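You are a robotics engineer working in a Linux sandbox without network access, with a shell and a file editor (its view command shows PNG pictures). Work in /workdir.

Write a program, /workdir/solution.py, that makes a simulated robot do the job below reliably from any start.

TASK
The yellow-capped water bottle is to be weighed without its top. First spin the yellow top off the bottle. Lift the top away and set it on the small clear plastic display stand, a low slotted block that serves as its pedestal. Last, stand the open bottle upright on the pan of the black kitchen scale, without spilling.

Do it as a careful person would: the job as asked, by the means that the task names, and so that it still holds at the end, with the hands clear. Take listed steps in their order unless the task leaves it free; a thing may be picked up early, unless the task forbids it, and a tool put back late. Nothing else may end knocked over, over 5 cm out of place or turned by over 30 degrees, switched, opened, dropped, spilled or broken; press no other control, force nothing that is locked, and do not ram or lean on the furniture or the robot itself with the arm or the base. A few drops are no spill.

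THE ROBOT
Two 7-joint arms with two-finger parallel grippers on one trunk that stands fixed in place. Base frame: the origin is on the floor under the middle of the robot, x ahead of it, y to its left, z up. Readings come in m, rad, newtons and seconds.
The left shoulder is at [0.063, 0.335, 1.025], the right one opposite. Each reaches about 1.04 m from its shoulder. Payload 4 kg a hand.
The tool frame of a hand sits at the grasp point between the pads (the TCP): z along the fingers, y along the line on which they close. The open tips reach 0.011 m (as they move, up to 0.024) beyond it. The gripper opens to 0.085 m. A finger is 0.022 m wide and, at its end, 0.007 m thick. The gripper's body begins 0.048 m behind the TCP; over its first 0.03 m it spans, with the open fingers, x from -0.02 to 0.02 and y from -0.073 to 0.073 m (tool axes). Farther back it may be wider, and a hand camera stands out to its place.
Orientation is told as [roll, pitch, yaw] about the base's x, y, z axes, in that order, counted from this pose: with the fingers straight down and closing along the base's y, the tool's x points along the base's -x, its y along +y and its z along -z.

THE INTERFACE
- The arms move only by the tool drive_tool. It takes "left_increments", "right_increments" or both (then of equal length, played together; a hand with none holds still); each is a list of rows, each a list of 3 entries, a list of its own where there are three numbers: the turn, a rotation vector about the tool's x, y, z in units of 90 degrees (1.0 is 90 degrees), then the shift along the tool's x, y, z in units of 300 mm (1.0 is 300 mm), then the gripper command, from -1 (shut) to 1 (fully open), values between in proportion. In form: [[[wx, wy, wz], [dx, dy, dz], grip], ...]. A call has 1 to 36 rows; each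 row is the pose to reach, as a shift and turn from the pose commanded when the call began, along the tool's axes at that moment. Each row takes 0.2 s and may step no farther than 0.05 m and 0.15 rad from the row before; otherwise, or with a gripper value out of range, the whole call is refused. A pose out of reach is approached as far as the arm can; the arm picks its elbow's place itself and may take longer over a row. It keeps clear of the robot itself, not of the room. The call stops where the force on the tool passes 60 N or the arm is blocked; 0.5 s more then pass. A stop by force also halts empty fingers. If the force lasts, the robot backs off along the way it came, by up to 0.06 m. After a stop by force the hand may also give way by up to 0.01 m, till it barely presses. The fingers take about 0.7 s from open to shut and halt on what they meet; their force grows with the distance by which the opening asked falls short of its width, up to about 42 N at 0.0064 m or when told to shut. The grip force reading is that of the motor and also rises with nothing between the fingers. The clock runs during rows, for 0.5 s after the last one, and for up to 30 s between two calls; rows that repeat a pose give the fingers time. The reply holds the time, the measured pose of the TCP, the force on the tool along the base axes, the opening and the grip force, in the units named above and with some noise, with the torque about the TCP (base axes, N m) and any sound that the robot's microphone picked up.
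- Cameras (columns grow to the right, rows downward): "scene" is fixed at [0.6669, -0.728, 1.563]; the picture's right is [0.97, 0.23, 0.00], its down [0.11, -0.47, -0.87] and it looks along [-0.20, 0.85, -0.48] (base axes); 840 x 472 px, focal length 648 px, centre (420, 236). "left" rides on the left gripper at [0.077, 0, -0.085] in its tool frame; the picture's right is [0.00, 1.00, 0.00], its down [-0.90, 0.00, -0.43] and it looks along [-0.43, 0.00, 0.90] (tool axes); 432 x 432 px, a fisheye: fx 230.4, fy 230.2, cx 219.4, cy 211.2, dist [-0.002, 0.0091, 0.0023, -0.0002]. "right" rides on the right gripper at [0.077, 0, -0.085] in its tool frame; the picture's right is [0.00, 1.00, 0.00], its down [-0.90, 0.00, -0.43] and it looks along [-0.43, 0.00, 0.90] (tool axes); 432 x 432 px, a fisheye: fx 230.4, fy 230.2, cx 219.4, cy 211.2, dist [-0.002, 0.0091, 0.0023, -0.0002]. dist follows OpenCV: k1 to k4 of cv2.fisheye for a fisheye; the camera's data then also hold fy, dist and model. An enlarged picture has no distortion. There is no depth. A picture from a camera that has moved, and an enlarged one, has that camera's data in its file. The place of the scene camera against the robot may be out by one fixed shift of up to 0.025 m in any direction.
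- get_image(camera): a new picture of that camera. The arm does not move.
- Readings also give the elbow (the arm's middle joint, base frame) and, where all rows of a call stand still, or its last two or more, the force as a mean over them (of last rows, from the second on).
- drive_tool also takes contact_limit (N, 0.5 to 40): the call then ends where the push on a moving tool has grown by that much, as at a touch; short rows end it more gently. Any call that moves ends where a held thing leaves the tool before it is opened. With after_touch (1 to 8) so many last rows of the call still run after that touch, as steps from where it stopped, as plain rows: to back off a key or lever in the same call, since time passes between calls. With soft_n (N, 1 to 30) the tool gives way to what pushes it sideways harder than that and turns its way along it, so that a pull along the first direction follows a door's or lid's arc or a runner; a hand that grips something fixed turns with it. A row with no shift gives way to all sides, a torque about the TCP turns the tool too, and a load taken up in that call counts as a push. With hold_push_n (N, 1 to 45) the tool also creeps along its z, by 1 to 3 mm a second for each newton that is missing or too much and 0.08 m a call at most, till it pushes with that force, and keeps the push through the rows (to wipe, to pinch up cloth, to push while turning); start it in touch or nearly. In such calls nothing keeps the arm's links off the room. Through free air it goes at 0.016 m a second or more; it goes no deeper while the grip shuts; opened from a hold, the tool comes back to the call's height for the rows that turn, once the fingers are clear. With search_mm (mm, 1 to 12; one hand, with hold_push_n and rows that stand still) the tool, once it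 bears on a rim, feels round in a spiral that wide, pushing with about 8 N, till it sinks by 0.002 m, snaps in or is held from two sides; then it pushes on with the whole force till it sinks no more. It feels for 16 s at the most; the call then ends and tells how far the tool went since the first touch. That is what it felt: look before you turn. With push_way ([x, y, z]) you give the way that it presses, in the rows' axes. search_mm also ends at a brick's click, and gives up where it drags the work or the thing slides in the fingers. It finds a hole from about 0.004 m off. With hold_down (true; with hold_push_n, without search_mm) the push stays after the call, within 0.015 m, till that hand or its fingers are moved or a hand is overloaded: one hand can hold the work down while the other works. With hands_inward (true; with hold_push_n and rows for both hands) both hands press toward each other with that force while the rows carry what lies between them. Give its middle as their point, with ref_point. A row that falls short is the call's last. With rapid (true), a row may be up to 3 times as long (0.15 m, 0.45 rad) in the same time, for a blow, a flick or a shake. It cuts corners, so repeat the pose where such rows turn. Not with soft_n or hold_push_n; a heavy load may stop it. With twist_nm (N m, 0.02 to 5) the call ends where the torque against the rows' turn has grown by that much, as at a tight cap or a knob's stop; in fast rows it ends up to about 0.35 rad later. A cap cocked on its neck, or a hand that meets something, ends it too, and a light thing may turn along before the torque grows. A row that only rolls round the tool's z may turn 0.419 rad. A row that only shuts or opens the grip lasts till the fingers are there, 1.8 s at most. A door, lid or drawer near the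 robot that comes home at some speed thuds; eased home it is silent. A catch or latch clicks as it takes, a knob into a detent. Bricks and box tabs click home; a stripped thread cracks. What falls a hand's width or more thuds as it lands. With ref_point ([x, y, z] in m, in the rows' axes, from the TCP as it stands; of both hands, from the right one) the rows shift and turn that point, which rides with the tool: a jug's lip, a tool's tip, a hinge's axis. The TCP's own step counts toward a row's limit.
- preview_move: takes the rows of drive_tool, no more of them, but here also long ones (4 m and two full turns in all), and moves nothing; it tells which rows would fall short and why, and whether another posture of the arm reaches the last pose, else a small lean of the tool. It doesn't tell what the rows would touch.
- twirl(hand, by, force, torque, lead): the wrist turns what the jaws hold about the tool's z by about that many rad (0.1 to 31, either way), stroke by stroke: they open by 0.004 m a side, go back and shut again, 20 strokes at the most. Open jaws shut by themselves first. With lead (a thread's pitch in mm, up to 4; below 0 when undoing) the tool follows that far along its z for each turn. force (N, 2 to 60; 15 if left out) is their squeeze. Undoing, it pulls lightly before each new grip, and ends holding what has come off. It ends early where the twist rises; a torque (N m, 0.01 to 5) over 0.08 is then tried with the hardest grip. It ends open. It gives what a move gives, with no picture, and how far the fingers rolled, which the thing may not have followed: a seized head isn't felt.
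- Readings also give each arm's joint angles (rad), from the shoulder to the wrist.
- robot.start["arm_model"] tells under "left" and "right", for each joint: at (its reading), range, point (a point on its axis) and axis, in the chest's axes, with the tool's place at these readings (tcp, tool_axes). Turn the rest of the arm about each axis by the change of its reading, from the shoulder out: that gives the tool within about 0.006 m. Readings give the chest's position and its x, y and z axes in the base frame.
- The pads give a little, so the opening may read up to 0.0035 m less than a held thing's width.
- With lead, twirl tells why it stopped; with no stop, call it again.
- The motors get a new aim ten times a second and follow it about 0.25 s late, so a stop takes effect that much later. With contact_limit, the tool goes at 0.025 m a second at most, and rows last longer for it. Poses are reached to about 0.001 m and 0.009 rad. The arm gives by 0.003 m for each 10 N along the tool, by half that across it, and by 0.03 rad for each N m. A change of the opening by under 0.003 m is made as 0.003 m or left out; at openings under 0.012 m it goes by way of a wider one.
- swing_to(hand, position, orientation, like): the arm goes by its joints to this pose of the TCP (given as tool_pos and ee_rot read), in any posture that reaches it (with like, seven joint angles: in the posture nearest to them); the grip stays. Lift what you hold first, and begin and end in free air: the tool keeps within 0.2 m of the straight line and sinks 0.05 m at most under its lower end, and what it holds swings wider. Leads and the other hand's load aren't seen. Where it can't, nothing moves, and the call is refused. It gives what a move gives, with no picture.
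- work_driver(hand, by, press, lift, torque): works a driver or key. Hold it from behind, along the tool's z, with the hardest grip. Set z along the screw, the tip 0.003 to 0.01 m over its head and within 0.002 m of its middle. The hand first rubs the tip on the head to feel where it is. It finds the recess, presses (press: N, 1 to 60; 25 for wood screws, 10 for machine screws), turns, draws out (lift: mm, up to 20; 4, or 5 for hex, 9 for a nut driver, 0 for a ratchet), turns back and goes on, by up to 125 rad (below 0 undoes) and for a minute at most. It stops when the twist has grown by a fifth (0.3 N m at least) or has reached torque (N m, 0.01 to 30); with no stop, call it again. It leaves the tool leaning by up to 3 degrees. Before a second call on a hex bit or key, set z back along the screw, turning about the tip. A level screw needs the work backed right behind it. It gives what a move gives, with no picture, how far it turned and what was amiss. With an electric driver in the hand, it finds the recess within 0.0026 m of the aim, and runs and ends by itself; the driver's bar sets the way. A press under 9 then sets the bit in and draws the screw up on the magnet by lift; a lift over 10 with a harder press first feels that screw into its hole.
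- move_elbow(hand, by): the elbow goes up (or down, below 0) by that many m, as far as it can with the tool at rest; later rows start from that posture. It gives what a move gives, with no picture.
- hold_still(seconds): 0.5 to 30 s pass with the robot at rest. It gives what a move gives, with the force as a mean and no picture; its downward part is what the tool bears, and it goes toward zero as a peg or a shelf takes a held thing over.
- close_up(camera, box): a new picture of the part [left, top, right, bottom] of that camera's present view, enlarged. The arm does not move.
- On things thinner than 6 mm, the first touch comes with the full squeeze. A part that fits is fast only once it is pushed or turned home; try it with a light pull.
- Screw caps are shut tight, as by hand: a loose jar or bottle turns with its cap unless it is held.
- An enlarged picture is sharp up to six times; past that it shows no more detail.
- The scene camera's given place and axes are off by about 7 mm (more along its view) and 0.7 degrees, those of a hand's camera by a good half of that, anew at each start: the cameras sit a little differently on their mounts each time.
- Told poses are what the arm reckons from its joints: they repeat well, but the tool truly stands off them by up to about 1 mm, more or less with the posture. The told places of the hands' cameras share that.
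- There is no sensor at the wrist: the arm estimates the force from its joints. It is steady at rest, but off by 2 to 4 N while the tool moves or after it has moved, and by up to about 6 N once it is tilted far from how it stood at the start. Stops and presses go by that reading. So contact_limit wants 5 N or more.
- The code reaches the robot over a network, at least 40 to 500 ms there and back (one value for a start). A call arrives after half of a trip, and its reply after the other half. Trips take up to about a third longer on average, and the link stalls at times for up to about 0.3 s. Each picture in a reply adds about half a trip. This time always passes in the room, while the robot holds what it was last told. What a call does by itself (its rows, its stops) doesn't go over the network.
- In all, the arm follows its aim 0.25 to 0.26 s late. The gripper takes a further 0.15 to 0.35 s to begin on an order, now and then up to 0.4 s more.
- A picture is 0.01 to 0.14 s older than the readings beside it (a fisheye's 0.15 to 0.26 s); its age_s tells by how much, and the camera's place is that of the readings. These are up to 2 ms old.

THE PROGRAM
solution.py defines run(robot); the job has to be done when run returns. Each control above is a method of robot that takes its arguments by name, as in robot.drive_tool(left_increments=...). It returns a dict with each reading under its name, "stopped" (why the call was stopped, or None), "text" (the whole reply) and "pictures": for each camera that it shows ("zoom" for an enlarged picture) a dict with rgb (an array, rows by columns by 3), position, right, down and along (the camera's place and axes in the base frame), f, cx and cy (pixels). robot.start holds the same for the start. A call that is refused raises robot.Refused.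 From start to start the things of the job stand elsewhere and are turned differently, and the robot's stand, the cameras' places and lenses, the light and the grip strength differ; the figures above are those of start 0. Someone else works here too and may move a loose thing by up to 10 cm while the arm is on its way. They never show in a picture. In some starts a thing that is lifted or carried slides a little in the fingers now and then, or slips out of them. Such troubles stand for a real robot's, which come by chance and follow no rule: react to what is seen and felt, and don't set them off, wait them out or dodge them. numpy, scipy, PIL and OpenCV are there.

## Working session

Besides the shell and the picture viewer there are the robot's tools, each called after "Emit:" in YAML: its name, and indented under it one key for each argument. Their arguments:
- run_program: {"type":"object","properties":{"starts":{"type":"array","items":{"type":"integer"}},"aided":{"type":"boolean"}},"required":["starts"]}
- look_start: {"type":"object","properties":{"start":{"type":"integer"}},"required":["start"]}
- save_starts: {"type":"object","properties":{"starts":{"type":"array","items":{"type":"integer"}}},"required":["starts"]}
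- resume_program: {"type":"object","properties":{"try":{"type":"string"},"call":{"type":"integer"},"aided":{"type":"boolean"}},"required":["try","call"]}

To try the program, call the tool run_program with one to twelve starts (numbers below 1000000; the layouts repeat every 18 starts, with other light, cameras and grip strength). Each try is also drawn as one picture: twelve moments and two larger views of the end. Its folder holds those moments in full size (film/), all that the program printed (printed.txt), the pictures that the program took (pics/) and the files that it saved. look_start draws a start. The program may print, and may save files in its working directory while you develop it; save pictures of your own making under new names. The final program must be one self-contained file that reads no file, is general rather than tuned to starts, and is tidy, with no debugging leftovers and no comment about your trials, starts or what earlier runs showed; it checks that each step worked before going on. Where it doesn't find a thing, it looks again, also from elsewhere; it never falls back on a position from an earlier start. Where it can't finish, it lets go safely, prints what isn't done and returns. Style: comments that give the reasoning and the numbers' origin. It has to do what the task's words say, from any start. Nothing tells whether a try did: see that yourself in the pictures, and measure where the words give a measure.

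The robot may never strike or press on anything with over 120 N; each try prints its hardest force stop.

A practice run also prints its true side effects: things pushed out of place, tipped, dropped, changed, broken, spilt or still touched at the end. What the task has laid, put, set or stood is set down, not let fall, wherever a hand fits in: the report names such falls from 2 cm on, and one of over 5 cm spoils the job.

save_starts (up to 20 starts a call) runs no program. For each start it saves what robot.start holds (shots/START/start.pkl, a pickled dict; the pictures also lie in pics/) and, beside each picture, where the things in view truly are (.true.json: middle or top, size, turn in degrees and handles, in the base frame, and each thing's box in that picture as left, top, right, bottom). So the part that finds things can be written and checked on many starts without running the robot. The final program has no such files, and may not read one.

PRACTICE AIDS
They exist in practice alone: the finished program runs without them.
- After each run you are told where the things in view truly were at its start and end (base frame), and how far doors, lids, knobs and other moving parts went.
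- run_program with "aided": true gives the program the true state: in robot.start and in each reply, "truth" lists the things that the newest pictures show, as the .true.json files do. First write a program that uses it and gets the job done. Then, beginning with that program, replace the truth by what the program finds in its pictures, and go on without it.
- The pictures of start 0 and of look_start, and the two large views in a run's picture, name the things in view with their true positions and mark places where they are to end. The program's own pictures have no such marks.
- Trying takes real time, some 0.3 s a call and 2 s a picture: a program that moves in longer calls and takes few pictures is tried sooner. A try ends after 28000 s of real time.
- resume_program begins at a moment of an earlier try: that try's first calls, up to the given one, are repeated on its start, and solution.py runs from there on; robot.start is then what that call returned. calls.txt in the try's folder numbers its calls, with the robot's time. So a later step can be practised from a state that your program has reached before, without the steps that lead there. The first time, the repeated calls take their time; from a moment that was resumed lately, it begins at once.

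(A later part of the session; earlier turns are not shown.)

```bash
cd /workdir; wc -l src/*.py; cat src/a_head.py
```

```text
  254 src/a_head.py
  340 src/b_vision.py
  153 src/c_plan.py
  538 src/d_job.py
 1285 total
"""Unscrew the water bottle's cap, set it on the clear stand, stand the bottle on the scale.

Both hand cameras first map the counter. One hand (the holder) takes the bottle from the side,
stands it where the other hand (the capper) reaches its top from above, and keeps hold of it.
The capper spins the cap off and sets it on the stand's ridges. Last, the holder carries the
open bottle, upright and low, to the pan. All numbers are in m, rad and N, in the base frame.
"""
import warnings
from collections import namedtuple
from itertools import combinations

import cv2
import numpy as np
from scipy import ndimage, optimize, sparse
from scipy.spatial.distance import cdist
from scipy.spatial.transform import Rotation

# The things' own sizes. Heights count from what the thing stands on.
BOTTLE_RADIUS = 0.032
CAP_DIAMETER = 0.032
RING_DIAMETER = 0.030           # the yellow seal ring, which stays on the neck
CAP_HEIGHT = 0.013
CAP_TOP = 0.216                 # of the shut bottle
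MARK_SHUT = 0.2065              # middle of all that is yellow on the shut bottle: cap and seal ring
MARK_OPEN = 0.199               # middle of the ring
GRIP_HEIGHT = 0.105             # top of the label: straight wall, above the centre of weight
STAND_SIZE = (0.062, 0.050)     # its plate; two ridges, 0.015 across together, run the long way
STAND_PLATE = 0.003
STAND_TOP = 0.014
SCALE_SIZE = (0.220, 0.170)
SCALE_TOP = 0.018
PAN_SHIFT = 0.018               # from the scale's middle to the pan's, away from the display
DISPLAY_SHIFT = 0.083           # from the scale's middle to its display and tare key

# The hand. Its tips move forward as they close: 0.011 past the TCP when open, 0.024 when shut.
FULL_WIDTH = 0.085
CAP_WIDTH = 0.055               # opening that leaves 0.01 of air on each side of the cap
TIP_SHUT = 0.024
CAP_BEYOND = 0.018              # a held cap's middle past the TCP: the tips end 0.002 above its rim
CAMERA_OUT = 0.077

# Lookouts (x, y, z, yaw, lean, camera away from the robot), told for the left arm. The tips stay
# above the bottle even where a swing sinks by its 0.05.
NEAR_LOOKOUT = (0.42, 0.16, 1.24, 0.0, 0.0, False)
SIDE_LOOKOUT = (0.40, 0.30, 1.26, -0.35, 0.4, True)
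FAR_LOOKOUTS = [(0.56, 0.10, 1.23, -0.25, 0.4, True), (0.62, 0.30, 1.24, 0.0, 0.5, True),
                (0.42, 0.02, 1.23, -0.7, 0.2, True)]
REST = (0.45, 0.46, 1.28, -0.7, 0.9, True)      # out of the other arm's way, watching the work

# The holder's way to the bottle, as (how far short of its axis, height over its foot). It ends
# with the axis 0.004 past the TCP, in the middle of the pads.
WAY_IN = [(0.13, 0.31), (0.105, 0.24), (0.085, 0.17), (0.075, GRIP_HEIGHT), (0.025, GRIP_HEIGHT),
          (0.004, GRIP_HEIGHT)]
IN_FRONT = 3                    # the step of that way which is level with the grip, clear of it
CARRY_GAP = 0.012               # under the carried bottle: too little for a slip to topple it
CAP_TRAVEL = 0.255              # height of the carried cap: 0.03 over the neck and the holder

UP = np.array([0.0, 0.0, 1.0])
FINGERS_DOWN = np.diag([-1.0, 1.0, -1.0])       # the tool's axes at roll, pitch, yaw = 0
TRUNK = np.array([[0.03, 0.0, z, 0.09] for z in (0.9, 1.0, 1.1, 1.2, 1.3)])    # balls that cover it


class Trouble(Exception):
    """A step did not work out."""


class Slipped(Trouble):
    """What a hand held is no longer in it."""


# ------------------------------------------------------------------------------------ geometry

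def norm(v):
    return float(np.linalg.norm(v))


def wrap(angle):
    return (angle + np.pi) % (2 * np.pi) - np.pi


def heading(angle):
    return np.array([np.cos(angle), np.sin(angle), 0.0])


def at_height(point, z):
    return np.array([point[0], point[1], z])


def turned(vector):
    return Rotation.from_rotvec(vector).as_matrix()


def turn_between(first, second):
    """The turn from one set of axes to another, as a vector along the first."""
    return Rotation.from_matrix(first.T @ second).as_rotvec()


def level_hand(yaw):
    """Tool axes with level fingers that point along yaw, and the camera on top."""
    return np.column_stack([UP, np.cross(heading(yaw), UP), heading(yaw)])


def hanging_hand(camera_yaw, lean=0.0, lean_yaw=0.0):
    """Tool axes with the fingers down and the camera toward camera_yaw, leant toward lean_yaw."""
    upright = np.column_stack([heading(camera_yaw), np.cross(heading(camera_yaw), UP), -UP])
    return turned(lean * np.cross(heading(lean_yaw), UP)) @ upright


def line(start, end, step, turn):
    """Poses (place, axes) on the straight way from start to end, without the start."""
    spin = turn_between(start[1], end[1])
    count = int(np.ceil(max(norm(end[0] - start[0]) / step, norm(spin) / turn, 1)))
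    return [(start[0] + (end[0] - start[0]) * k / count, start[1] @ turned(spin * k / count))
            for k in range(1, count + 1)]


def clearance(first, second):
    """The least gap between two sets of balls, each a row (x, y, z, radius)."""
    if not len(first) or not len(second):
        return np.inf
    return float((cdist(first[:, :3], second[:, :3]) - first[:, 3:] - second[:, 3]).min())


def bottle_balls(foot):
    """Balls that cover a bottle: its straight wall, then the shoulder and neck."""
    return np.array([[foot[0], foot[1], foot[2] + z, radius] for z, radius in (
        (0.015, 0.038), (0.05, 0.038), (0.085, 0.038), (0.12, 0.038), (0.155, 0.035),
        (0.185, 0.024), (0.208, 0.021))])


class Arm:
    """An arm's latest readings, and a model of its postures with the elbow up."""

    def __init__(self, name, start):
        model = start["arm_model"][name]
        points = np.array(model["point"] + [model["tcp"]]) @ np.array(start["chest axes"])
        points += start["chest position"]
        self.name = name
        self.side = 1 if name == "left" else -1
        self.shoulder = points[1]
        self.upper, self.fore, self.hand = (norm(points[k + 2] - points[k]) for k in (1, 3, 5))
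        self.limits = np.array(model["range"])
        self.asked_width = FULL_WIDTH
        self.mount_error = np.zeros(6)
        self.read(start)

    def read(self, reply):
        self.pos = np.array(reply[self.name + "_tool_pos"])
        self.rot = Rotation.from_euler("xyz", reply[self.name + "_ee_rot"]).as_matrix()
        self.rot = self.rot @ FINGERS_DOWN
        self.elbow = np.array(reply[self.name + "_elbow"])
        self.width = reply[self.name + "_width"]

    @property
    def pose(self):
        return self.pos, self.rot

    def is_at(self, pos, rot):
        return norm(self.pos - pos) < 0.005 and norm(turn_between(self.rot, rot)) < 0.05

    def bearing(self, point):
        return np.arctan2(point[1] - self.shoulder[1], point[0] - self.shoulder[0])

    def distance(self, point):
        return norm(point[:2] - self.shoulder[:2])

    def posture(self, pos, rot):
        """The joint angles and the elbow's place for a pose; None if it is near a joint's end."""
        span = pos - self.hand * rot[:, 2] - self.shoulder
        cosine = (span @ span - self.upper ** 2 - self.fore ** 2) / (2 * self.upper * self.fore)
        bend = np.arccos(np.clip(cosine, -1, 1))
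        if bend < 0.35:         # nearer to straight, the elbow races for a small step of the tool
            return None
        yaw = np.arctan2(span[1], span[0])
        pitch = np.arctan2(norm(span[:2]), span[2]) - np.arctan2(
            self.fore * np.sin(bend), self.upper + self.fore * np.cos(bend))
        across = np.cross(UP, heading(yaw))
        along = np.sin(pitch + bend) * heading(yaw) + np.cos(pitch + bend) * UP
        # The wrist's joints are z-y-z angles from the forearm; a level hand bends it upward.
        wrist = np.array([np.cross(across, along), across, along]) @ rot * [-1, -1, 1]
        way = -1 if rot[2, 2] > -0.1 or wrist[0, 2] < 0 else 1
        angles = np.array([-self.side * yaw, pitch, 0.0, bend,
                           self.side * np.arctan2(way * wrist[1, 2], way * wrist[0, 2]),
                           way * np.arccos(np.clip(wrist[2, 2], -1, 1)),
                           self.side * np.arctan2(way * wrist[2, 1], -way * wrist[2, 0])])
        if np.any(angles < self.limits[:, 0] + 0.07) or np.any(angles > self.limits[:, 1] - 0.07):
            return None
        elbow = self.shoulder + self.upper * (np.sin(pitch) * heading(yaw) + np.cos(pitch) * UP)
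        return angles, elbow

    def balls(self, pos, rot, elbow, width):
        """Balls that cover the arm; the hand's sizes are those told for the robot, rounded up."""
        wrist = pos - self.hand * rot[:, 2]
        share = np.linspace(0.2, 1, 5)[:, None]
        links = np.vstack([self.shoulder + share * (elbow - self.shoulder),
                           elbow + share * (wrist - elbow)])
        parts = [[0, 0, z, 0.05] for z in (-0.25, -0.19, -0.135, -0.085)]
        parts += [[CAMERA_OUT, 0, -0.095, 0.032], [-0.045, 0, -0.11, 0.028]]
        for way in (1, -1):
            parts += [[0.055, way * 0.025, -0.16, 0.035], [0, way * 0.035, -0.05, 0.03],
                      [0, way * (width / 2 + 0.02), -0.033, 0.026],
                      [0, way * (width / 2 + 0.006), -0.012, 0.018],
                      [0, way * (width / 2 + 0.004), 0.009, 0.018]]
        parts = np.array(parts)
        return np.vstack([np.column_stack([links, np.full(len(links), 0.055)]),
                          np.column_stack([pos + parts[:, :3] @ rot.T, parts[:, 3]])])

    def balls_now(self):
        return self.balls(self.pos, self.rot, self.elbow, self.width)

    def balls_along(self, poses, width):
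        """The balls at all of these poses together; None if one of them is out of reach."""
        found = []
        for pose in poses:
            posture = self.posture(*pose)
            if posture is None:
                return None
            found.append(self.balls(*pose, posture[1], width))
        return np.vstack(found)

    def least_slant(self, point):
        """How far a level hand at point must turn from the line to its shoulder.

        The folded elbow keeps the wrist 0.245 from the shoulder; 0.28 leaves a margin.
        """
        reach = self.distance(point)
        cosine = (reach ** 2 + self.hand ** 2 - 0.28 ** 2) / (2 * reach * self.hand)
        return np.arccos(np.clip(cosine, -1, 1))

    def slanted(self, point, slant):
        """Level tool axes at point; the slant swings the wrist away from the robot's middle."""
        least = self.least_slant(point)
        return level_hand(self.bearing(point) - self.side * (max(slant, least) if least else slant))

    def slant(self, point):
        """The slant that the level hand has now."""
        return self.side * wrap(self.bearing(point) - np.arctan2(self.rot[1, 2], self.rot[0, 2]))

    def over(self, point, camera_yaw):
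        """The pose that has a held cap's middle at point: upright, or leant just enough."""
        for lean in np.arange(0.0, 1.1, 0.02):
            rot = hanging_hand(camera_yaw, lean, self.bearing(point))
            pos = point - CAP_BEYOND * rot[:, 2]
            if self.posture(pos + 0.015 * UP, rot):
                return pos, rot
        raise Trouble(f"the {self.name} hand does not reach down to {point.round(2)}")

    def lookout(self, x, y, z, yaw, lean, camera_out):
        """A lookout's pose, mirrored for the right arm."""
        yaw *= self.side
        return (np.array([x, y * self.side, z]),
                hanging_hand(yaw if camera_out else yaw + np.pi, lean, yaw))
```

```bash
cd /workdir; cat src/b_vision.py
```

```text
# -------------------------------------------------------------------------------------- vision

class Grid:
    """Square cells on a level plane: rows run along x, columns along y."""

    def __init__(self, low, high, cell):
        self.low, self.cell = np.array(low[:2], float), cell
        self.xy = np.dstack(np.meshgrid(np.arange(low[0], high[0], cell),
                                        np.arange(low[1], high[1], cell), indexing="ij"))
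        self.shape = self.xy.shape[:2]

    @classmethod
    def ahead(cls, cell):
        """All that the arms can work on in front of the robot."""
        return cls((0.30, -0.55), (1.06, 0.50), cell)

    @classmethod
    def around(cls, point, reach, cell):
        return cls(point[:2] - reach, point[:2] + reach, cell)

    def points(self, z):
        return np.dstack([self.xy, np.full(self.shape, z)])

    def index(self, point):
        cell = np.rint((np.asarray(point)[..., :2] - self.low) / self.cell).astype(int)
        return tuple(np.moveaxis(np.clip(cell, 0, np.array(self.shape) - 1), -1, 0))

    def distances(self, point):
        return np.linalg.norm(self.xy - point[:2], axis=2)

    def blur(self, image, length):
        return cv2.GaussianBlur(image.astype(np.float32), (0, 0), length / self.cell)

    def smooth(self, image, weight, length):
        """The weighted mean of image around each cell."""
        return self.blur(image * weight, length) / (self.blur(weight, length) + 1e-3)


class View:
    """A fisheye picture from a hand, with the pixels that the given balls don't hide."""

    def __init__(self, picture, arm, balls):
        self.rgb, self.arm = picture["rgb"], arm
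        self.focal = np.array([picture["f"], picture["fy"]])
        self.centre = np.array([picture["cx"], picture["cy"]]) - 0.5    # pixel middles
        self.dist = picture["dist"]
        self.told_pos = np.array(picture["position"])
        self.told_rot = Rotation.from_matrix(np.column_stack(
            [picture["right"], picture["down"], picture["along"]])).as_matrix()
        self.correct(arm.mount_error)
        rows, columns = np.indices(self.rgb.shape[:2])
        self.pixels = np.dstack([columns, rows]).astype(float)
        self.clear = np.ones(rows.shape, np.uint8)
        self.hide(balls)

    def correct(self, error):
        """Shift and turn the camera, along its own axes, by the error of its mount."""
        self.pos = self.told_pos + self.told_rot @ error[:3]
        self.rot = self.told_rot @ turned(error[3:])

    def hide(self, balls):
        rays = self.rays(self.pixels[::2, ::2])
        clear = rays @ self.rot[:, 2] > np.cos(0.98)    # the lens's circle ends just beyond
        for ball in balls:
            way = ball[:3] - self.pos
            if norm(way) > ball[3] + 0.015:             # else it is the camera's own housing
                clear &= rays @ way < np.sqrt(way @ way - ball[3] ** 2)
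        self.clear &= cv2.resize(clear.astype(np.uint8), self.rgb.shape[1::-1],
                                 interpolation=cv2.INTER_NEAREST)

    def bent(self, angle):
        return angle * (1 + sum(k * angle ** (2 * n + 2) for n, k in enumerate(self.dist)))

    def project(self, points):
        local = (points - self.pos) @ self.rot
        out = np.linalg.norm(local[..., :2], axis=-1, keepdims=True) + 1e-12
        angle = self.bent(np.arctan2(out, local[..., 2:]))
        return local[..., :2] / out * angle * self.focal + self.centre

    def rays(self, pixels):
        flat = (pixels - self.centre) / self.focal
        angle = out = np.linalg.norm(flat, axis=-1, keepdims=True) + 1e-12
        for _ in range(3):
            angle = angle - (self.bent(angle) - out)
        return np.concatenate([flat / out * np.sin(angle), np.cos(angle)], axis=-1) @ self.rot.T

    def meet(self, rays, z):
        """Where rays from the camera meet the level plane at z."""
        return self.pos + rays * (z - self.pos[2]) / rays[..., 2:]

    def top(self, grid, z):
        """The picture laid out on the plane at z as log colours, and where it shows that plane."""
        pixels = self.project(grid.points(z)).astype(np.float32)
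        colours = cv2.remap(self.rgb, pixels, None, cv2.INTER_LINEAR, None, cv2.BORDER_REPLICATE)
        seen = cv2.remap(self.clear, pixels, None, cv2.INTER_NEAREST) > 0
        return np.log(colours + np.float32(3)), seen

    def counter_colour(self, z):
        """Log colour of the bare counter: that of the commonest hue among the cells in view."""
        grid = Grid.ahead(0.005)
        colours, seen = self.top(grid, z)
        colours = grid.blur(colours, 0.005)[seen & (colours.max(axis=2) < np.log(250))]
        if len(colours) < 100:
            return np.full(3, np.log(128))
        tint = colours[:, 1] - colours[:, 0]
        order = np.argsort(tint)
        quarter = len(order) // 4
        first = np.argmin(tint[order[quarter:]] - tint[order[:-quarter]])
        return colours[order[first:first + quarter]].mean(axis=0)


class Surface:
    """One view's verdict on each cell of a plane, from its colour against the bare counter's.

    Log colour ratios don't depend on the exposure, and taking the counter's off removes the
    colour cast. The stand is 0.03 greener than the counter, against a grain of about 0.004.
    """

    def __init__(self, view, grid, z, counter_z):
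        colours, seen = view.top(grid, z)
        self.seen = seen & (colours.max(axis=2) < np.log(253))      # glare tells nothing
        colours = grid.blur(colours, grid.cell) - view.counter_colour(counter_z)
        tint = colours[..., 1] - colours[..., 0]
        blue = colours[..., 2] - colours[..., 1]
        light = colours.mean(axis=2)
        # Shadows and the lamp's sheen change slowly: follow them on the cells that look bare.
        bare = self.seen & (np.abs(tint) < 0.012) & (np.abs(blue) < 0.04) & (np.abs(light) < 0.5)
        tint = tint - grid.smooth(tint, bare, 0.03)
        shade = grid.smooth(light, bare, 0.03)
        light = light - shade
        grey = (light > -0.3) & (np.abs(blue) < 0.07)
        self.bare = self.seen & grey & (light < 0.3) & (np.abs(grid.blur(tint, 0.003)) < 0.014)
        # The stand stays bright in a hand's shadow, but less so than paper, which has its tint.
        paper = light + np.minimum(shade, 0) > 0.42
        self.stand = np.clip(tint / 0.03, -0.3, 1.5) * (grey & ~paper & (np.abs(tint) < 0.08))
        self.black = (light < -0.45) & (np.abs(tint) < 0.2) & (np.abs(blue) < 0.2)
        self.display = (tint > 0.07) & (np.abs(light) < 0.6) & (blue < 0)


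def pooled(surfaces, name):
    """The mean of one verdict over the views that see each cell, and where any of them does."""
    count = sum(surface.seen.astype(np.float32) for surface in surfaces)
    total = sum(getattr(surface, name) * surface.seen.astype(np.float32) for surface in surfaces)
    return total / np.maximum(count, 1), count > 0


def along_across(xy, middle, yaw):
    offset = xy - middle[:2]
    return offset @ heading(yaw)[:2], offset @ heading(yaw + np.pi / 2)[:2]


def fit_rectangle(grid, evidence, seen, size, ridge=0.0):
    """Middle, yaw and quality (1 at best) of the rectangle that the evidence fills and ends at.

    It is the least-squares match of a pattern that is 1 inside, by ridge more along its middle
    line, with a charge for evidence in a band around it.
    """
    def pattern(xy, middle, yaw):
        along, across = (np.abs(v) for v in along_across(xy, middle, yaw))
        depth = np.minimum(size[0] / 2 - along, size[1] / 2 - across)
        inside, outer, rib = (np.clip(0.5 + v / (2 * grid.cell), 0, 1)
                              for v in (depth, depth + 0.012, 0.0075 - across))
        shape = inside * (1 + ridge * rib)
        return (2 * shape - (outer - inside)) / area, shape ** 2 / area

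    area = size[0] * size[1] / grid.cell ** 2
    seen = seen.astype(np.float32)
    evidence = (evidence * seen).astype(np.float32)
    half = int((norm(size) / 2 + 0.02) / grid.cell)
    stencil = np.moveaxis(np.mgrid[-half:half + 1, -half:half + 1], 0, -1) * grid.cell
    guesses = []
    for yaw in np.arange(0, np.pi, np.pi / 18):
        gain, cost = pattern(stencil, np.zeros(2), yaw)
        score = (cv2.filter2D(evidence, -1, gain, borderType=cv2.BORDER_CONSTANT)
                 - cv2.filter2D(seen, -1, cost, borderType=cv2.BORDER_CONSTANT))
        best = np.unravel_index(score.argmax(), score.shape)
        guesses.append((score[best], *grid.xy[best], yaw))
    guess = np.array(max(guesses)[1:])
    near = grid.distances(guess) < norm(size) / 2 + 0.03
    xy, evidence, seen = grid.xy[near], evidence[near], seen[near]

    def misfit(trial):
        gain, cost = pattern(xy, trial, trial[2])
        return cost @ seen - gain @ evidence

    simplex = guess + np.vstack([np.zeros(3), np.diag([2 * grid.cell, 2 * grid.cell, 0.06])])
    fit = optimize.minimize(misfit, guess, method="Nelder-Mead",
                            options={"initial_simplex": simplex, "xatol": 1e-4})
    return fit.x[:2], fit.x[2], -fit.fun


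def find_stand(views, grid, counter_z):
    """The middle of the stand's top and the way its ridges run, or None."""
    surfaces = [Surface(view, grid, counter_z + STAND_PLATE, counter_z) for view in views]
    middle, yaw, quality = fit_rectangle(grid, *pooled(surfaces, "stand"), STAND_SIZE, ridge=0.3)
    return (at_height(middle, counter_z + STAND_TOP), yaw) if quality > 0.4 else None


def find_scale(views, counter_z):
    """The middle of the scale's top and the way from its display to its pan, or None."""
    grid = Grid.ahead(0.004)
    surfaces = [Surface(view, grid, counter_z + SCALE_TOP, counter_z) for view in views]
    black, seen = pooled(surfaces, "black")
    display = pooled(surfaces, "display")[0]
    middle, yaw, quality = fit_rectangle(grid, black, seen, SCALE_SIZE)
    along, across = along_across(grid.xy, middle, yaw)
    window = (np.abs(np.abs(along) - DISPLAY_SHIFT) < 0.02) & (np.abs(across) < 0.035)
    if (display * np.sign(along))[window].sum() > 0:
        yaw += np.pi
    return (at_height(middle, counter_z + SCALE_TOP), yaw) if quality > 0.4 else None


Mark = namedtuple("Mark", "ray width height")


def yellow_marks(view, counter_z):
    """For each yellow patch: the ray to its middle, and its level width and height at range 1.

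    Against the counter's colour the cap has over twice as much green as blue, and little more
    red than green; wood and cardboard are redder and less deep.
    """
    balance = view.counter_colour(counter_z)
    red, green, blue = np.moveaxis((view.rgb + 8.0) / np.exp(balance - balance.mean()), 2, 0)
    yellow = (green > 1.8 * blue) & (red > 0.95 * green) & (red < 1.46 * green)
    labels, count = ndimage.label(ndimage.binary_dilation(
        ndimage.binary_opening(yellow, np.ones((3, 3))), iterations=3))
    marks = []
    for label in range(1, count + 1):
        patch = labels == label
        # Blur mixes colours in proportion, so the true edge is where the yellow has halved.
        patch &= green - blue > np.percentile((green - blue)[patch & yellow], 30) / 2
        rays = view.rays(view.pixels[patch])
        if len(rays) < 20:
            continue
        ahead = rays.mean(axis=0) / norm(rays.mean(axis=0))
        across = np.cross(ahead, UP + 1e-6)
        sides = np.array([across, np.cross(ahead, across)]) / norm(across)
        flat = rays @ sides.T / (rays @ ahead)[:, None]
        low, high = flat.min(axis=0), flat.max(axis=0)
        ray = ahead + (low + high) / 2 @ sides
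        marks.append(Mark(ray / norm(ray), *2 * np.sin(np.arctan((high - low) / 2))))
    return marks


def caps_at(view, z, counter_z):
    """The places on the plane at z of yellow patches that are as large there as the cap."""
    places = []
    for mark in yellow_marks(view, counter_z):
        place = view.meet(mark.ray, z)
        size = (place - view.pos) @ mark.ray / CAP_DIAMETER
        if max(mark.width, mark.height) * size > 0.75 and mark.width * size < 1.25:
            places.append(place)
    return places


def find_cap(views, z, counter_z):
    """The place on the plane at z where most views see the cap, or None."""
    places = np.array([place for view in views for place in caps_at(view, z, counter_z)])
    if not len(places):
        return None
    together = cdist(places, places) < 0.025
    agreed = places[together[together.sum(axis=1).argmax()]]
    return np.median(agreed, axis=0) if len(agreed) >= min(len(views), 2) else None


def rough_height(views):
    """The counter's height to about 0.01: the plane on which the views agree best."""
    grid = Grid.ahead(0.008)

    def agreement(z):
        tops = []
        for view in views:
            colours, seen = view.top(grid, z)
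            grey = colours.mean(axis=2)
            tops.append((grid.smooth(grey, seen, 0.008) - grid.smooth(grey, seen, 0.03)) * seen)
        return sum((a * b).sum() / (norm(a) * norm(b) + 1e-6) for a, b in combinations(tops, 2))

    return max(np.arange(0.75, 1.02, 0.01), key=agreement)


def match_speckles(views, z):
    """Pixel pairs (view, pixels, view, pixels) that show the same speckles of the counter."""
    grid = Grid.ahead(0.0015)
    half, slack = 14, 16        # cells: a patch 0.04 wide, sought 0.024 to each side
    reach = half + slack
    tops = []
    for view in views:
        colours, seen = view.top(grid, z)
        grey = colours.mean(axis=2)
        # Edges belong to raised things or the counter's end, and would pull the match off.
        even = seen & (np.abs(grid.blur(grey, 0.003) - grid.blur(grey, 0.0135)) < 0.09)
        tops.append((view, grid.blur(grey, 0.0013) - grid.blur(grey, 0.005),
                     ndimage.minimum_filter(even, 2 * half + 1)))
    lattice = np.zeros(grid.shape, bool)
    lattice[reach:-reach:half, reach:-reach:half] = True
    pairs = []
    for (one, first, first_even), (other, second, second_even) in combinations(tops, 2):
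        found = []
        for r, c in np.argwhere(lattice & first_even & second_even):
            score = cv2.matchTemplate(second[r - reach:r + reach + 1, c - reach:c + reach + 1],
                                      first[r - half:r + half + 1, c - half:c + half + 1],
                                      cv2.TM_CCOEFF_NORMED)
            _, best, _, (j, i) = cv2.minMaxLoc(score)
            if best > 0.55 and 0 < min(i, j) and max(i, j) < 2 * slack:
                peak = [(a - b) / (2 * (a - 2 * best + b) - 1e-9) for a, b in (
                    (score[i - 1, j], score[i + 1, j]), (score[i, j - 1], score[i, j + 1]))]
                shift = (np.array([i, j]) - slack + peak) * grid.cell
                found.append([at_height(grid.xy[r, c], z), at_height(grid.xy[r, c] + shift, z)])
        if len(found) >= 8:
            found = np.array(found)
            pairs.append((one, one.project(found[:, 0]), other, other.project(found[:, 1])))
    return pairs


def calibrate(arms, views, pairs, z):
    """Fit both cameras' mount errors and the counter's height so that matched speckles meet.

    Gives the height, and the speckles that then do meet: they surely lie on the counter.
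    """
    spread = np.tile([0.004] * 3 + [0.007] * 3, 2)      # the mounts' errors as told

    def ends(guess):
        for k, arm in enumerate(arms):
            arm.mount_error = guess[6 * k:6 * k + 6]
        for view in views:
            view.correct(view.arm.mount_error)
        return [(one.meet(one.rays(a), guess[12]), other.meet(other.rays(b), guess[12]))
                for one, a, other, b in pairs]

    def misfit(guess):
        # Each pair of views shares its poses' error of 0.001, so it counts as ten matches.
        gaps = [(a - b)[:, :2].ravel() / 0.001 * np.sqrt(10 / len(a)) for a, b in ends(guess)]
        return np.concatenate(gaps + [guess[:12] / spread, [(guess[12] - z) / 0.02]])

    fit = optimize.least_squares(misfit, np.append(np.zeros(12), z), loss="soft_l1", x_scale=0.003)
    sure = np.vstack([a[np.linalg.norm(a - b, axis=1) < 0.002] for a, b in ends(fit.x)])
    crowd = (cdist(sure, sure) < 0.045).sum(axis=1)     # a lone match may be one by chance
    return fit.x[12], sure[crowd >= 4, :2]
```

```bash
cd /workdir; cat src/c_plan.py
```

```text
# ------------------------------------------------------------------------------------ planning

def on_scale(xy, scale, margin=0.0):
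    along, across = along_across(xy, *scale)
    return np.maximum(np.abs(along) - SCALE_SIZE[0] / 2, np.abs(across) - SCALE_SIZE[1] / 2) < margin


def pan_of(scale):
    return scale[0] + PAN_SHIFT * heading(scale[1])


def way_in(foot, rot):
    return [(foot + height * UP - short * rot[:, 2], rot) for short, height in WAY_IN]


def way_down(arm, point, closing_yaw, counter_z):
    """The capper's poses high over a cap's middle at point and at it, closing along closing_yaw."""
    camera_yaw = arm.bearing(point) + wrap(2 * (closing_yaw - arm.bearing(point)) + np.pi) / 2
    return [arm.over(at_height(point, counter_z + CAP_TRAVEL), camera_yaw),
            arm.over(point, camera_yaw)]


def way_to_stand(arm, stand, counter_z):
    """The fingers close across the ridges: that centres the cap the way it could tip off."""
    seat = at_height(stand[0], counter_z + STAND_TOP + CAP_HEIGHT / 2)
    return way_down(arm, seat, stand[1] + np.pi / 2, counter_z)


def swept(arm, poses):
    """The balls of a capper that goes straight from each of these poses to the next."""
    steps = [step for pair in zip(poses, poses[1:]) for step in line(*pair, 0.04, 0.5)]
    balls = arm.balls_along(poses[:1] + steps, CAP_WIDTH)
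    if balls is None:
        raise Trouble(f"the way is beyond the {arm.name} arm's reach")
    return balls


def cheapest_path(cost, start, goal):
    """Rows and columns of the cells on the cheapest way between two cells."""
    ids = np.arange(cost.size).reshape(cost.shape)
    links = [(ids[:-1], ids[1:], 1), (ids[:, :-1], ids[:, 1:], 1),
             (ids[:-1, :-1], ids[1:, 1:], 2 ** 0.5), (ids[:-1, 1:], ids[1:, :-1], 2 ** 0.5)]
    graph = sum(sparse.csr_matrix(((cost.flat[a] + cost.flat[b]).ravel() * length,
                                   (a.ravel(), b.ravel())), (cost.size, cost.size))
                for a, b, length in links)
    before = sparse.csgraph.dijkstra(graph, False, ids[goal], return_predecessors=True)[1]
    path = [ids[start]]
    while before[path[-1]] >= 0:
        path.append(before[path[-1]])
    return np.unravel_index(path, cost.shape)


class Counter:
    """A map of the counter: where it is bare, and how far each cell is from a tall thing."""

    def __init__(self, views, z, sure, foot, scale):
        self.z = z
        self.grid = grid = Grid.ahead(0.005)
        underfoot = grid.distances(foot) < BOTTLE_RADIUS + 0.015
        # The floor can look just like the counter; matched speckles show how far the counter goes.
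        corners = np.column_stack(grid.index(np.vstack([sure, grid.xy[underfoot]]))[::-1])
        self.inside = cv2.fillConvexPoly(np.zeros(grid.shape, np.uint8),
                                         cv2.convexHull(corners.astype(np.int32)), 1) > 0
        bare = pooled([Surface(view, grid, z, z) for view in views], "bare")[0]
        self.bare = self.inside & ((grid.blur(bare, 0.005) > 0.55) | underfoot)
        # A cell 0.06 above the counter is empty if some view sees bare counter through it.
        raised = [Surface(view, grid, z + 0.06, z) for view in views]
        tall = self.inside & ~self.bare & ~on_scale(grid.xy, scale, 0.02)
        tall &= sum(surface.seen.astype(int) for surface in raised) >= 2
        tall &= np.max([grid.blur(surface.bare, 0.005) for surface in raised], axis=0) < 0.8
        self.room = ndimage.distance_transform_edt(~tall) * grid.cell

    def heights(self, stand, scale):
        """The highest thing under a bottle at each cell. Unknown low things count as 0.025."""
        heights = np.where(self.bare, 0.0, 0.025)
        heights[on_scale(self.grid.xy, scale, 0.02) & ~self.bare] = SCALE_TOP
        heights[on_scale(self.grid.xy, scale)] = SCALE_TOP
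        heights[self.grid.distances(stand[0]) < norm(STAND_SIZE) / 2] = STAND_TOP + CAP_HEIGHT
        half = round((BOTTLE_RADIUS + 0.01) / self.grid.cell)
        disc = np.hypot(*np.ogrid[-half:half + 1, -half:half + 1]) <= half
        return ndimage.maximum_filter(heights, footprint=disc)

    def bare_spots(self, heights, near):
        """Places 0.015 apart with room for the bottle, the nearest first."""
        spots = self.grid.points(self.z)[::3, ::3][heights[::3, ::3] == 0]
        return sorted(spots, key=lambda spot: norm(spot - near))

    def holds(self, arm, foot):
        """Each way to hold a bottle at foot from the side, as (cost, slant, the arm's balls).

        The hand must be able to come and go. It costs to near a tall thing or the trunk.
        """
        found = []
        least = arm.least_slant(foot)
        for slant in np.arange(least or -0.45, least + 0.8, 0.15):
            poses = way_in(foot, arm.slanted(foot, slant))
            balls = arm.balls_along(poses, FULL_WIDTH)
            if balls is None or clearance(balls, TRUNK) < 0.02:
                continue
            low = balls[balls[:, 2] - balls[:, 3] < self.z + 0.11]
            overlap = np.max(low[:, 3] + 0.015 - self.room[self.grid.index(low)], initial=0.0)
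            found.append((0.05 * abs(slant - 0.1) + 10 * overlap, slant,
                          arm.balls_along(poses[-1:], FULL_WIDTH)))
        return found

    def best_hold(self, arm, foot):
        """The cost and the slant of the cheapest hold."""
        holds = self.holds(arm, foot)
        if not holds:
            raise Trouble(f"the {arm.name} hand cannot hold a bottle at {foot.round(2)}")
        return min(hold[:2] for hold in holds)

    def best_spot(self, holder, foot, heights, capper_way, capper=None):
        """Cost, place and slant of a bare spot near foot, out of the capper's way if possible.

        With capper given, that hand must reach 0.06 above the bottle there, fingers straight down.
        """
        best = (np.inf, None, None)
        for spot in [foot] + self.bare_spots(heights, foot):
            carry = 0.0 if spot is foot else 0.1 + norm(spot - foot)
            if carry > best[0]:
                break
            above = spot + (CAP_TOP + 0.06) * UP
            if capper and not capper.posture(above, hanging_hand(capper.bearing(spot))):
                continue
            for cost, slant, balls in self.holds(holder, spot):
                gap = clearance(np.vstack([balls, bottle_balls(spot)]), capper_way)
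                cost += carry + 10 * np.clip(0.04 - gap, 0, 0.06)
                if cost < best[0]:
                    best = (cost, spot, slant)
        if best[1] is None:
            raise Trouble("no bare spot for the bottle is within reach")
        return best

    def route(self, arm, start, goal, stand, scale):
        """Places for the bottle's foot from above start to above goal, low over all it passes."""
        grid = self.grid
        heights = self.heights(stand, scale)
        cost = 1 + 100 * heights + 20 * ~self.inside + 20 * (grid.distances(stand[0]) < 0.085)
        # The bottle keeps off the scale's keys, and with the hand behind it, off tall things.
        along = along_across(grid.xy, *scale)[0]
        cost += 10 * (on_scale(grid.xy, scale, BOTTLE_RADIUS) & (along < 0.045 - DISPLAY_SHIFT))
        outward = (grid.xy - arm.shoulder[:2]) / grid.distances(arm.shoulder)[..., None]
        for behind in (0.0, 0.1, 0.2):
            cost += 200 * np.maximum(0.08 - self.room[grid.index(grid.xy - behind * outward)], 0)
        path = grid.xy[cheapest_path(cost, grid.index(start), grid.index(goal))]
        path = np.vstack([start[:2], ndimage.gaussian_filter1d(path, 3, 0, mode="nearest")[2:-1:2],
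                          goal[:2]])
        # It rises and sinks at 45 degrees before and after a higher stretch.
        z = np.max(heights[grid.index(path)] - cdist(path, path), axis=1)
        return np.column_stack([path, self.z + z + CARRY_GAP])
```

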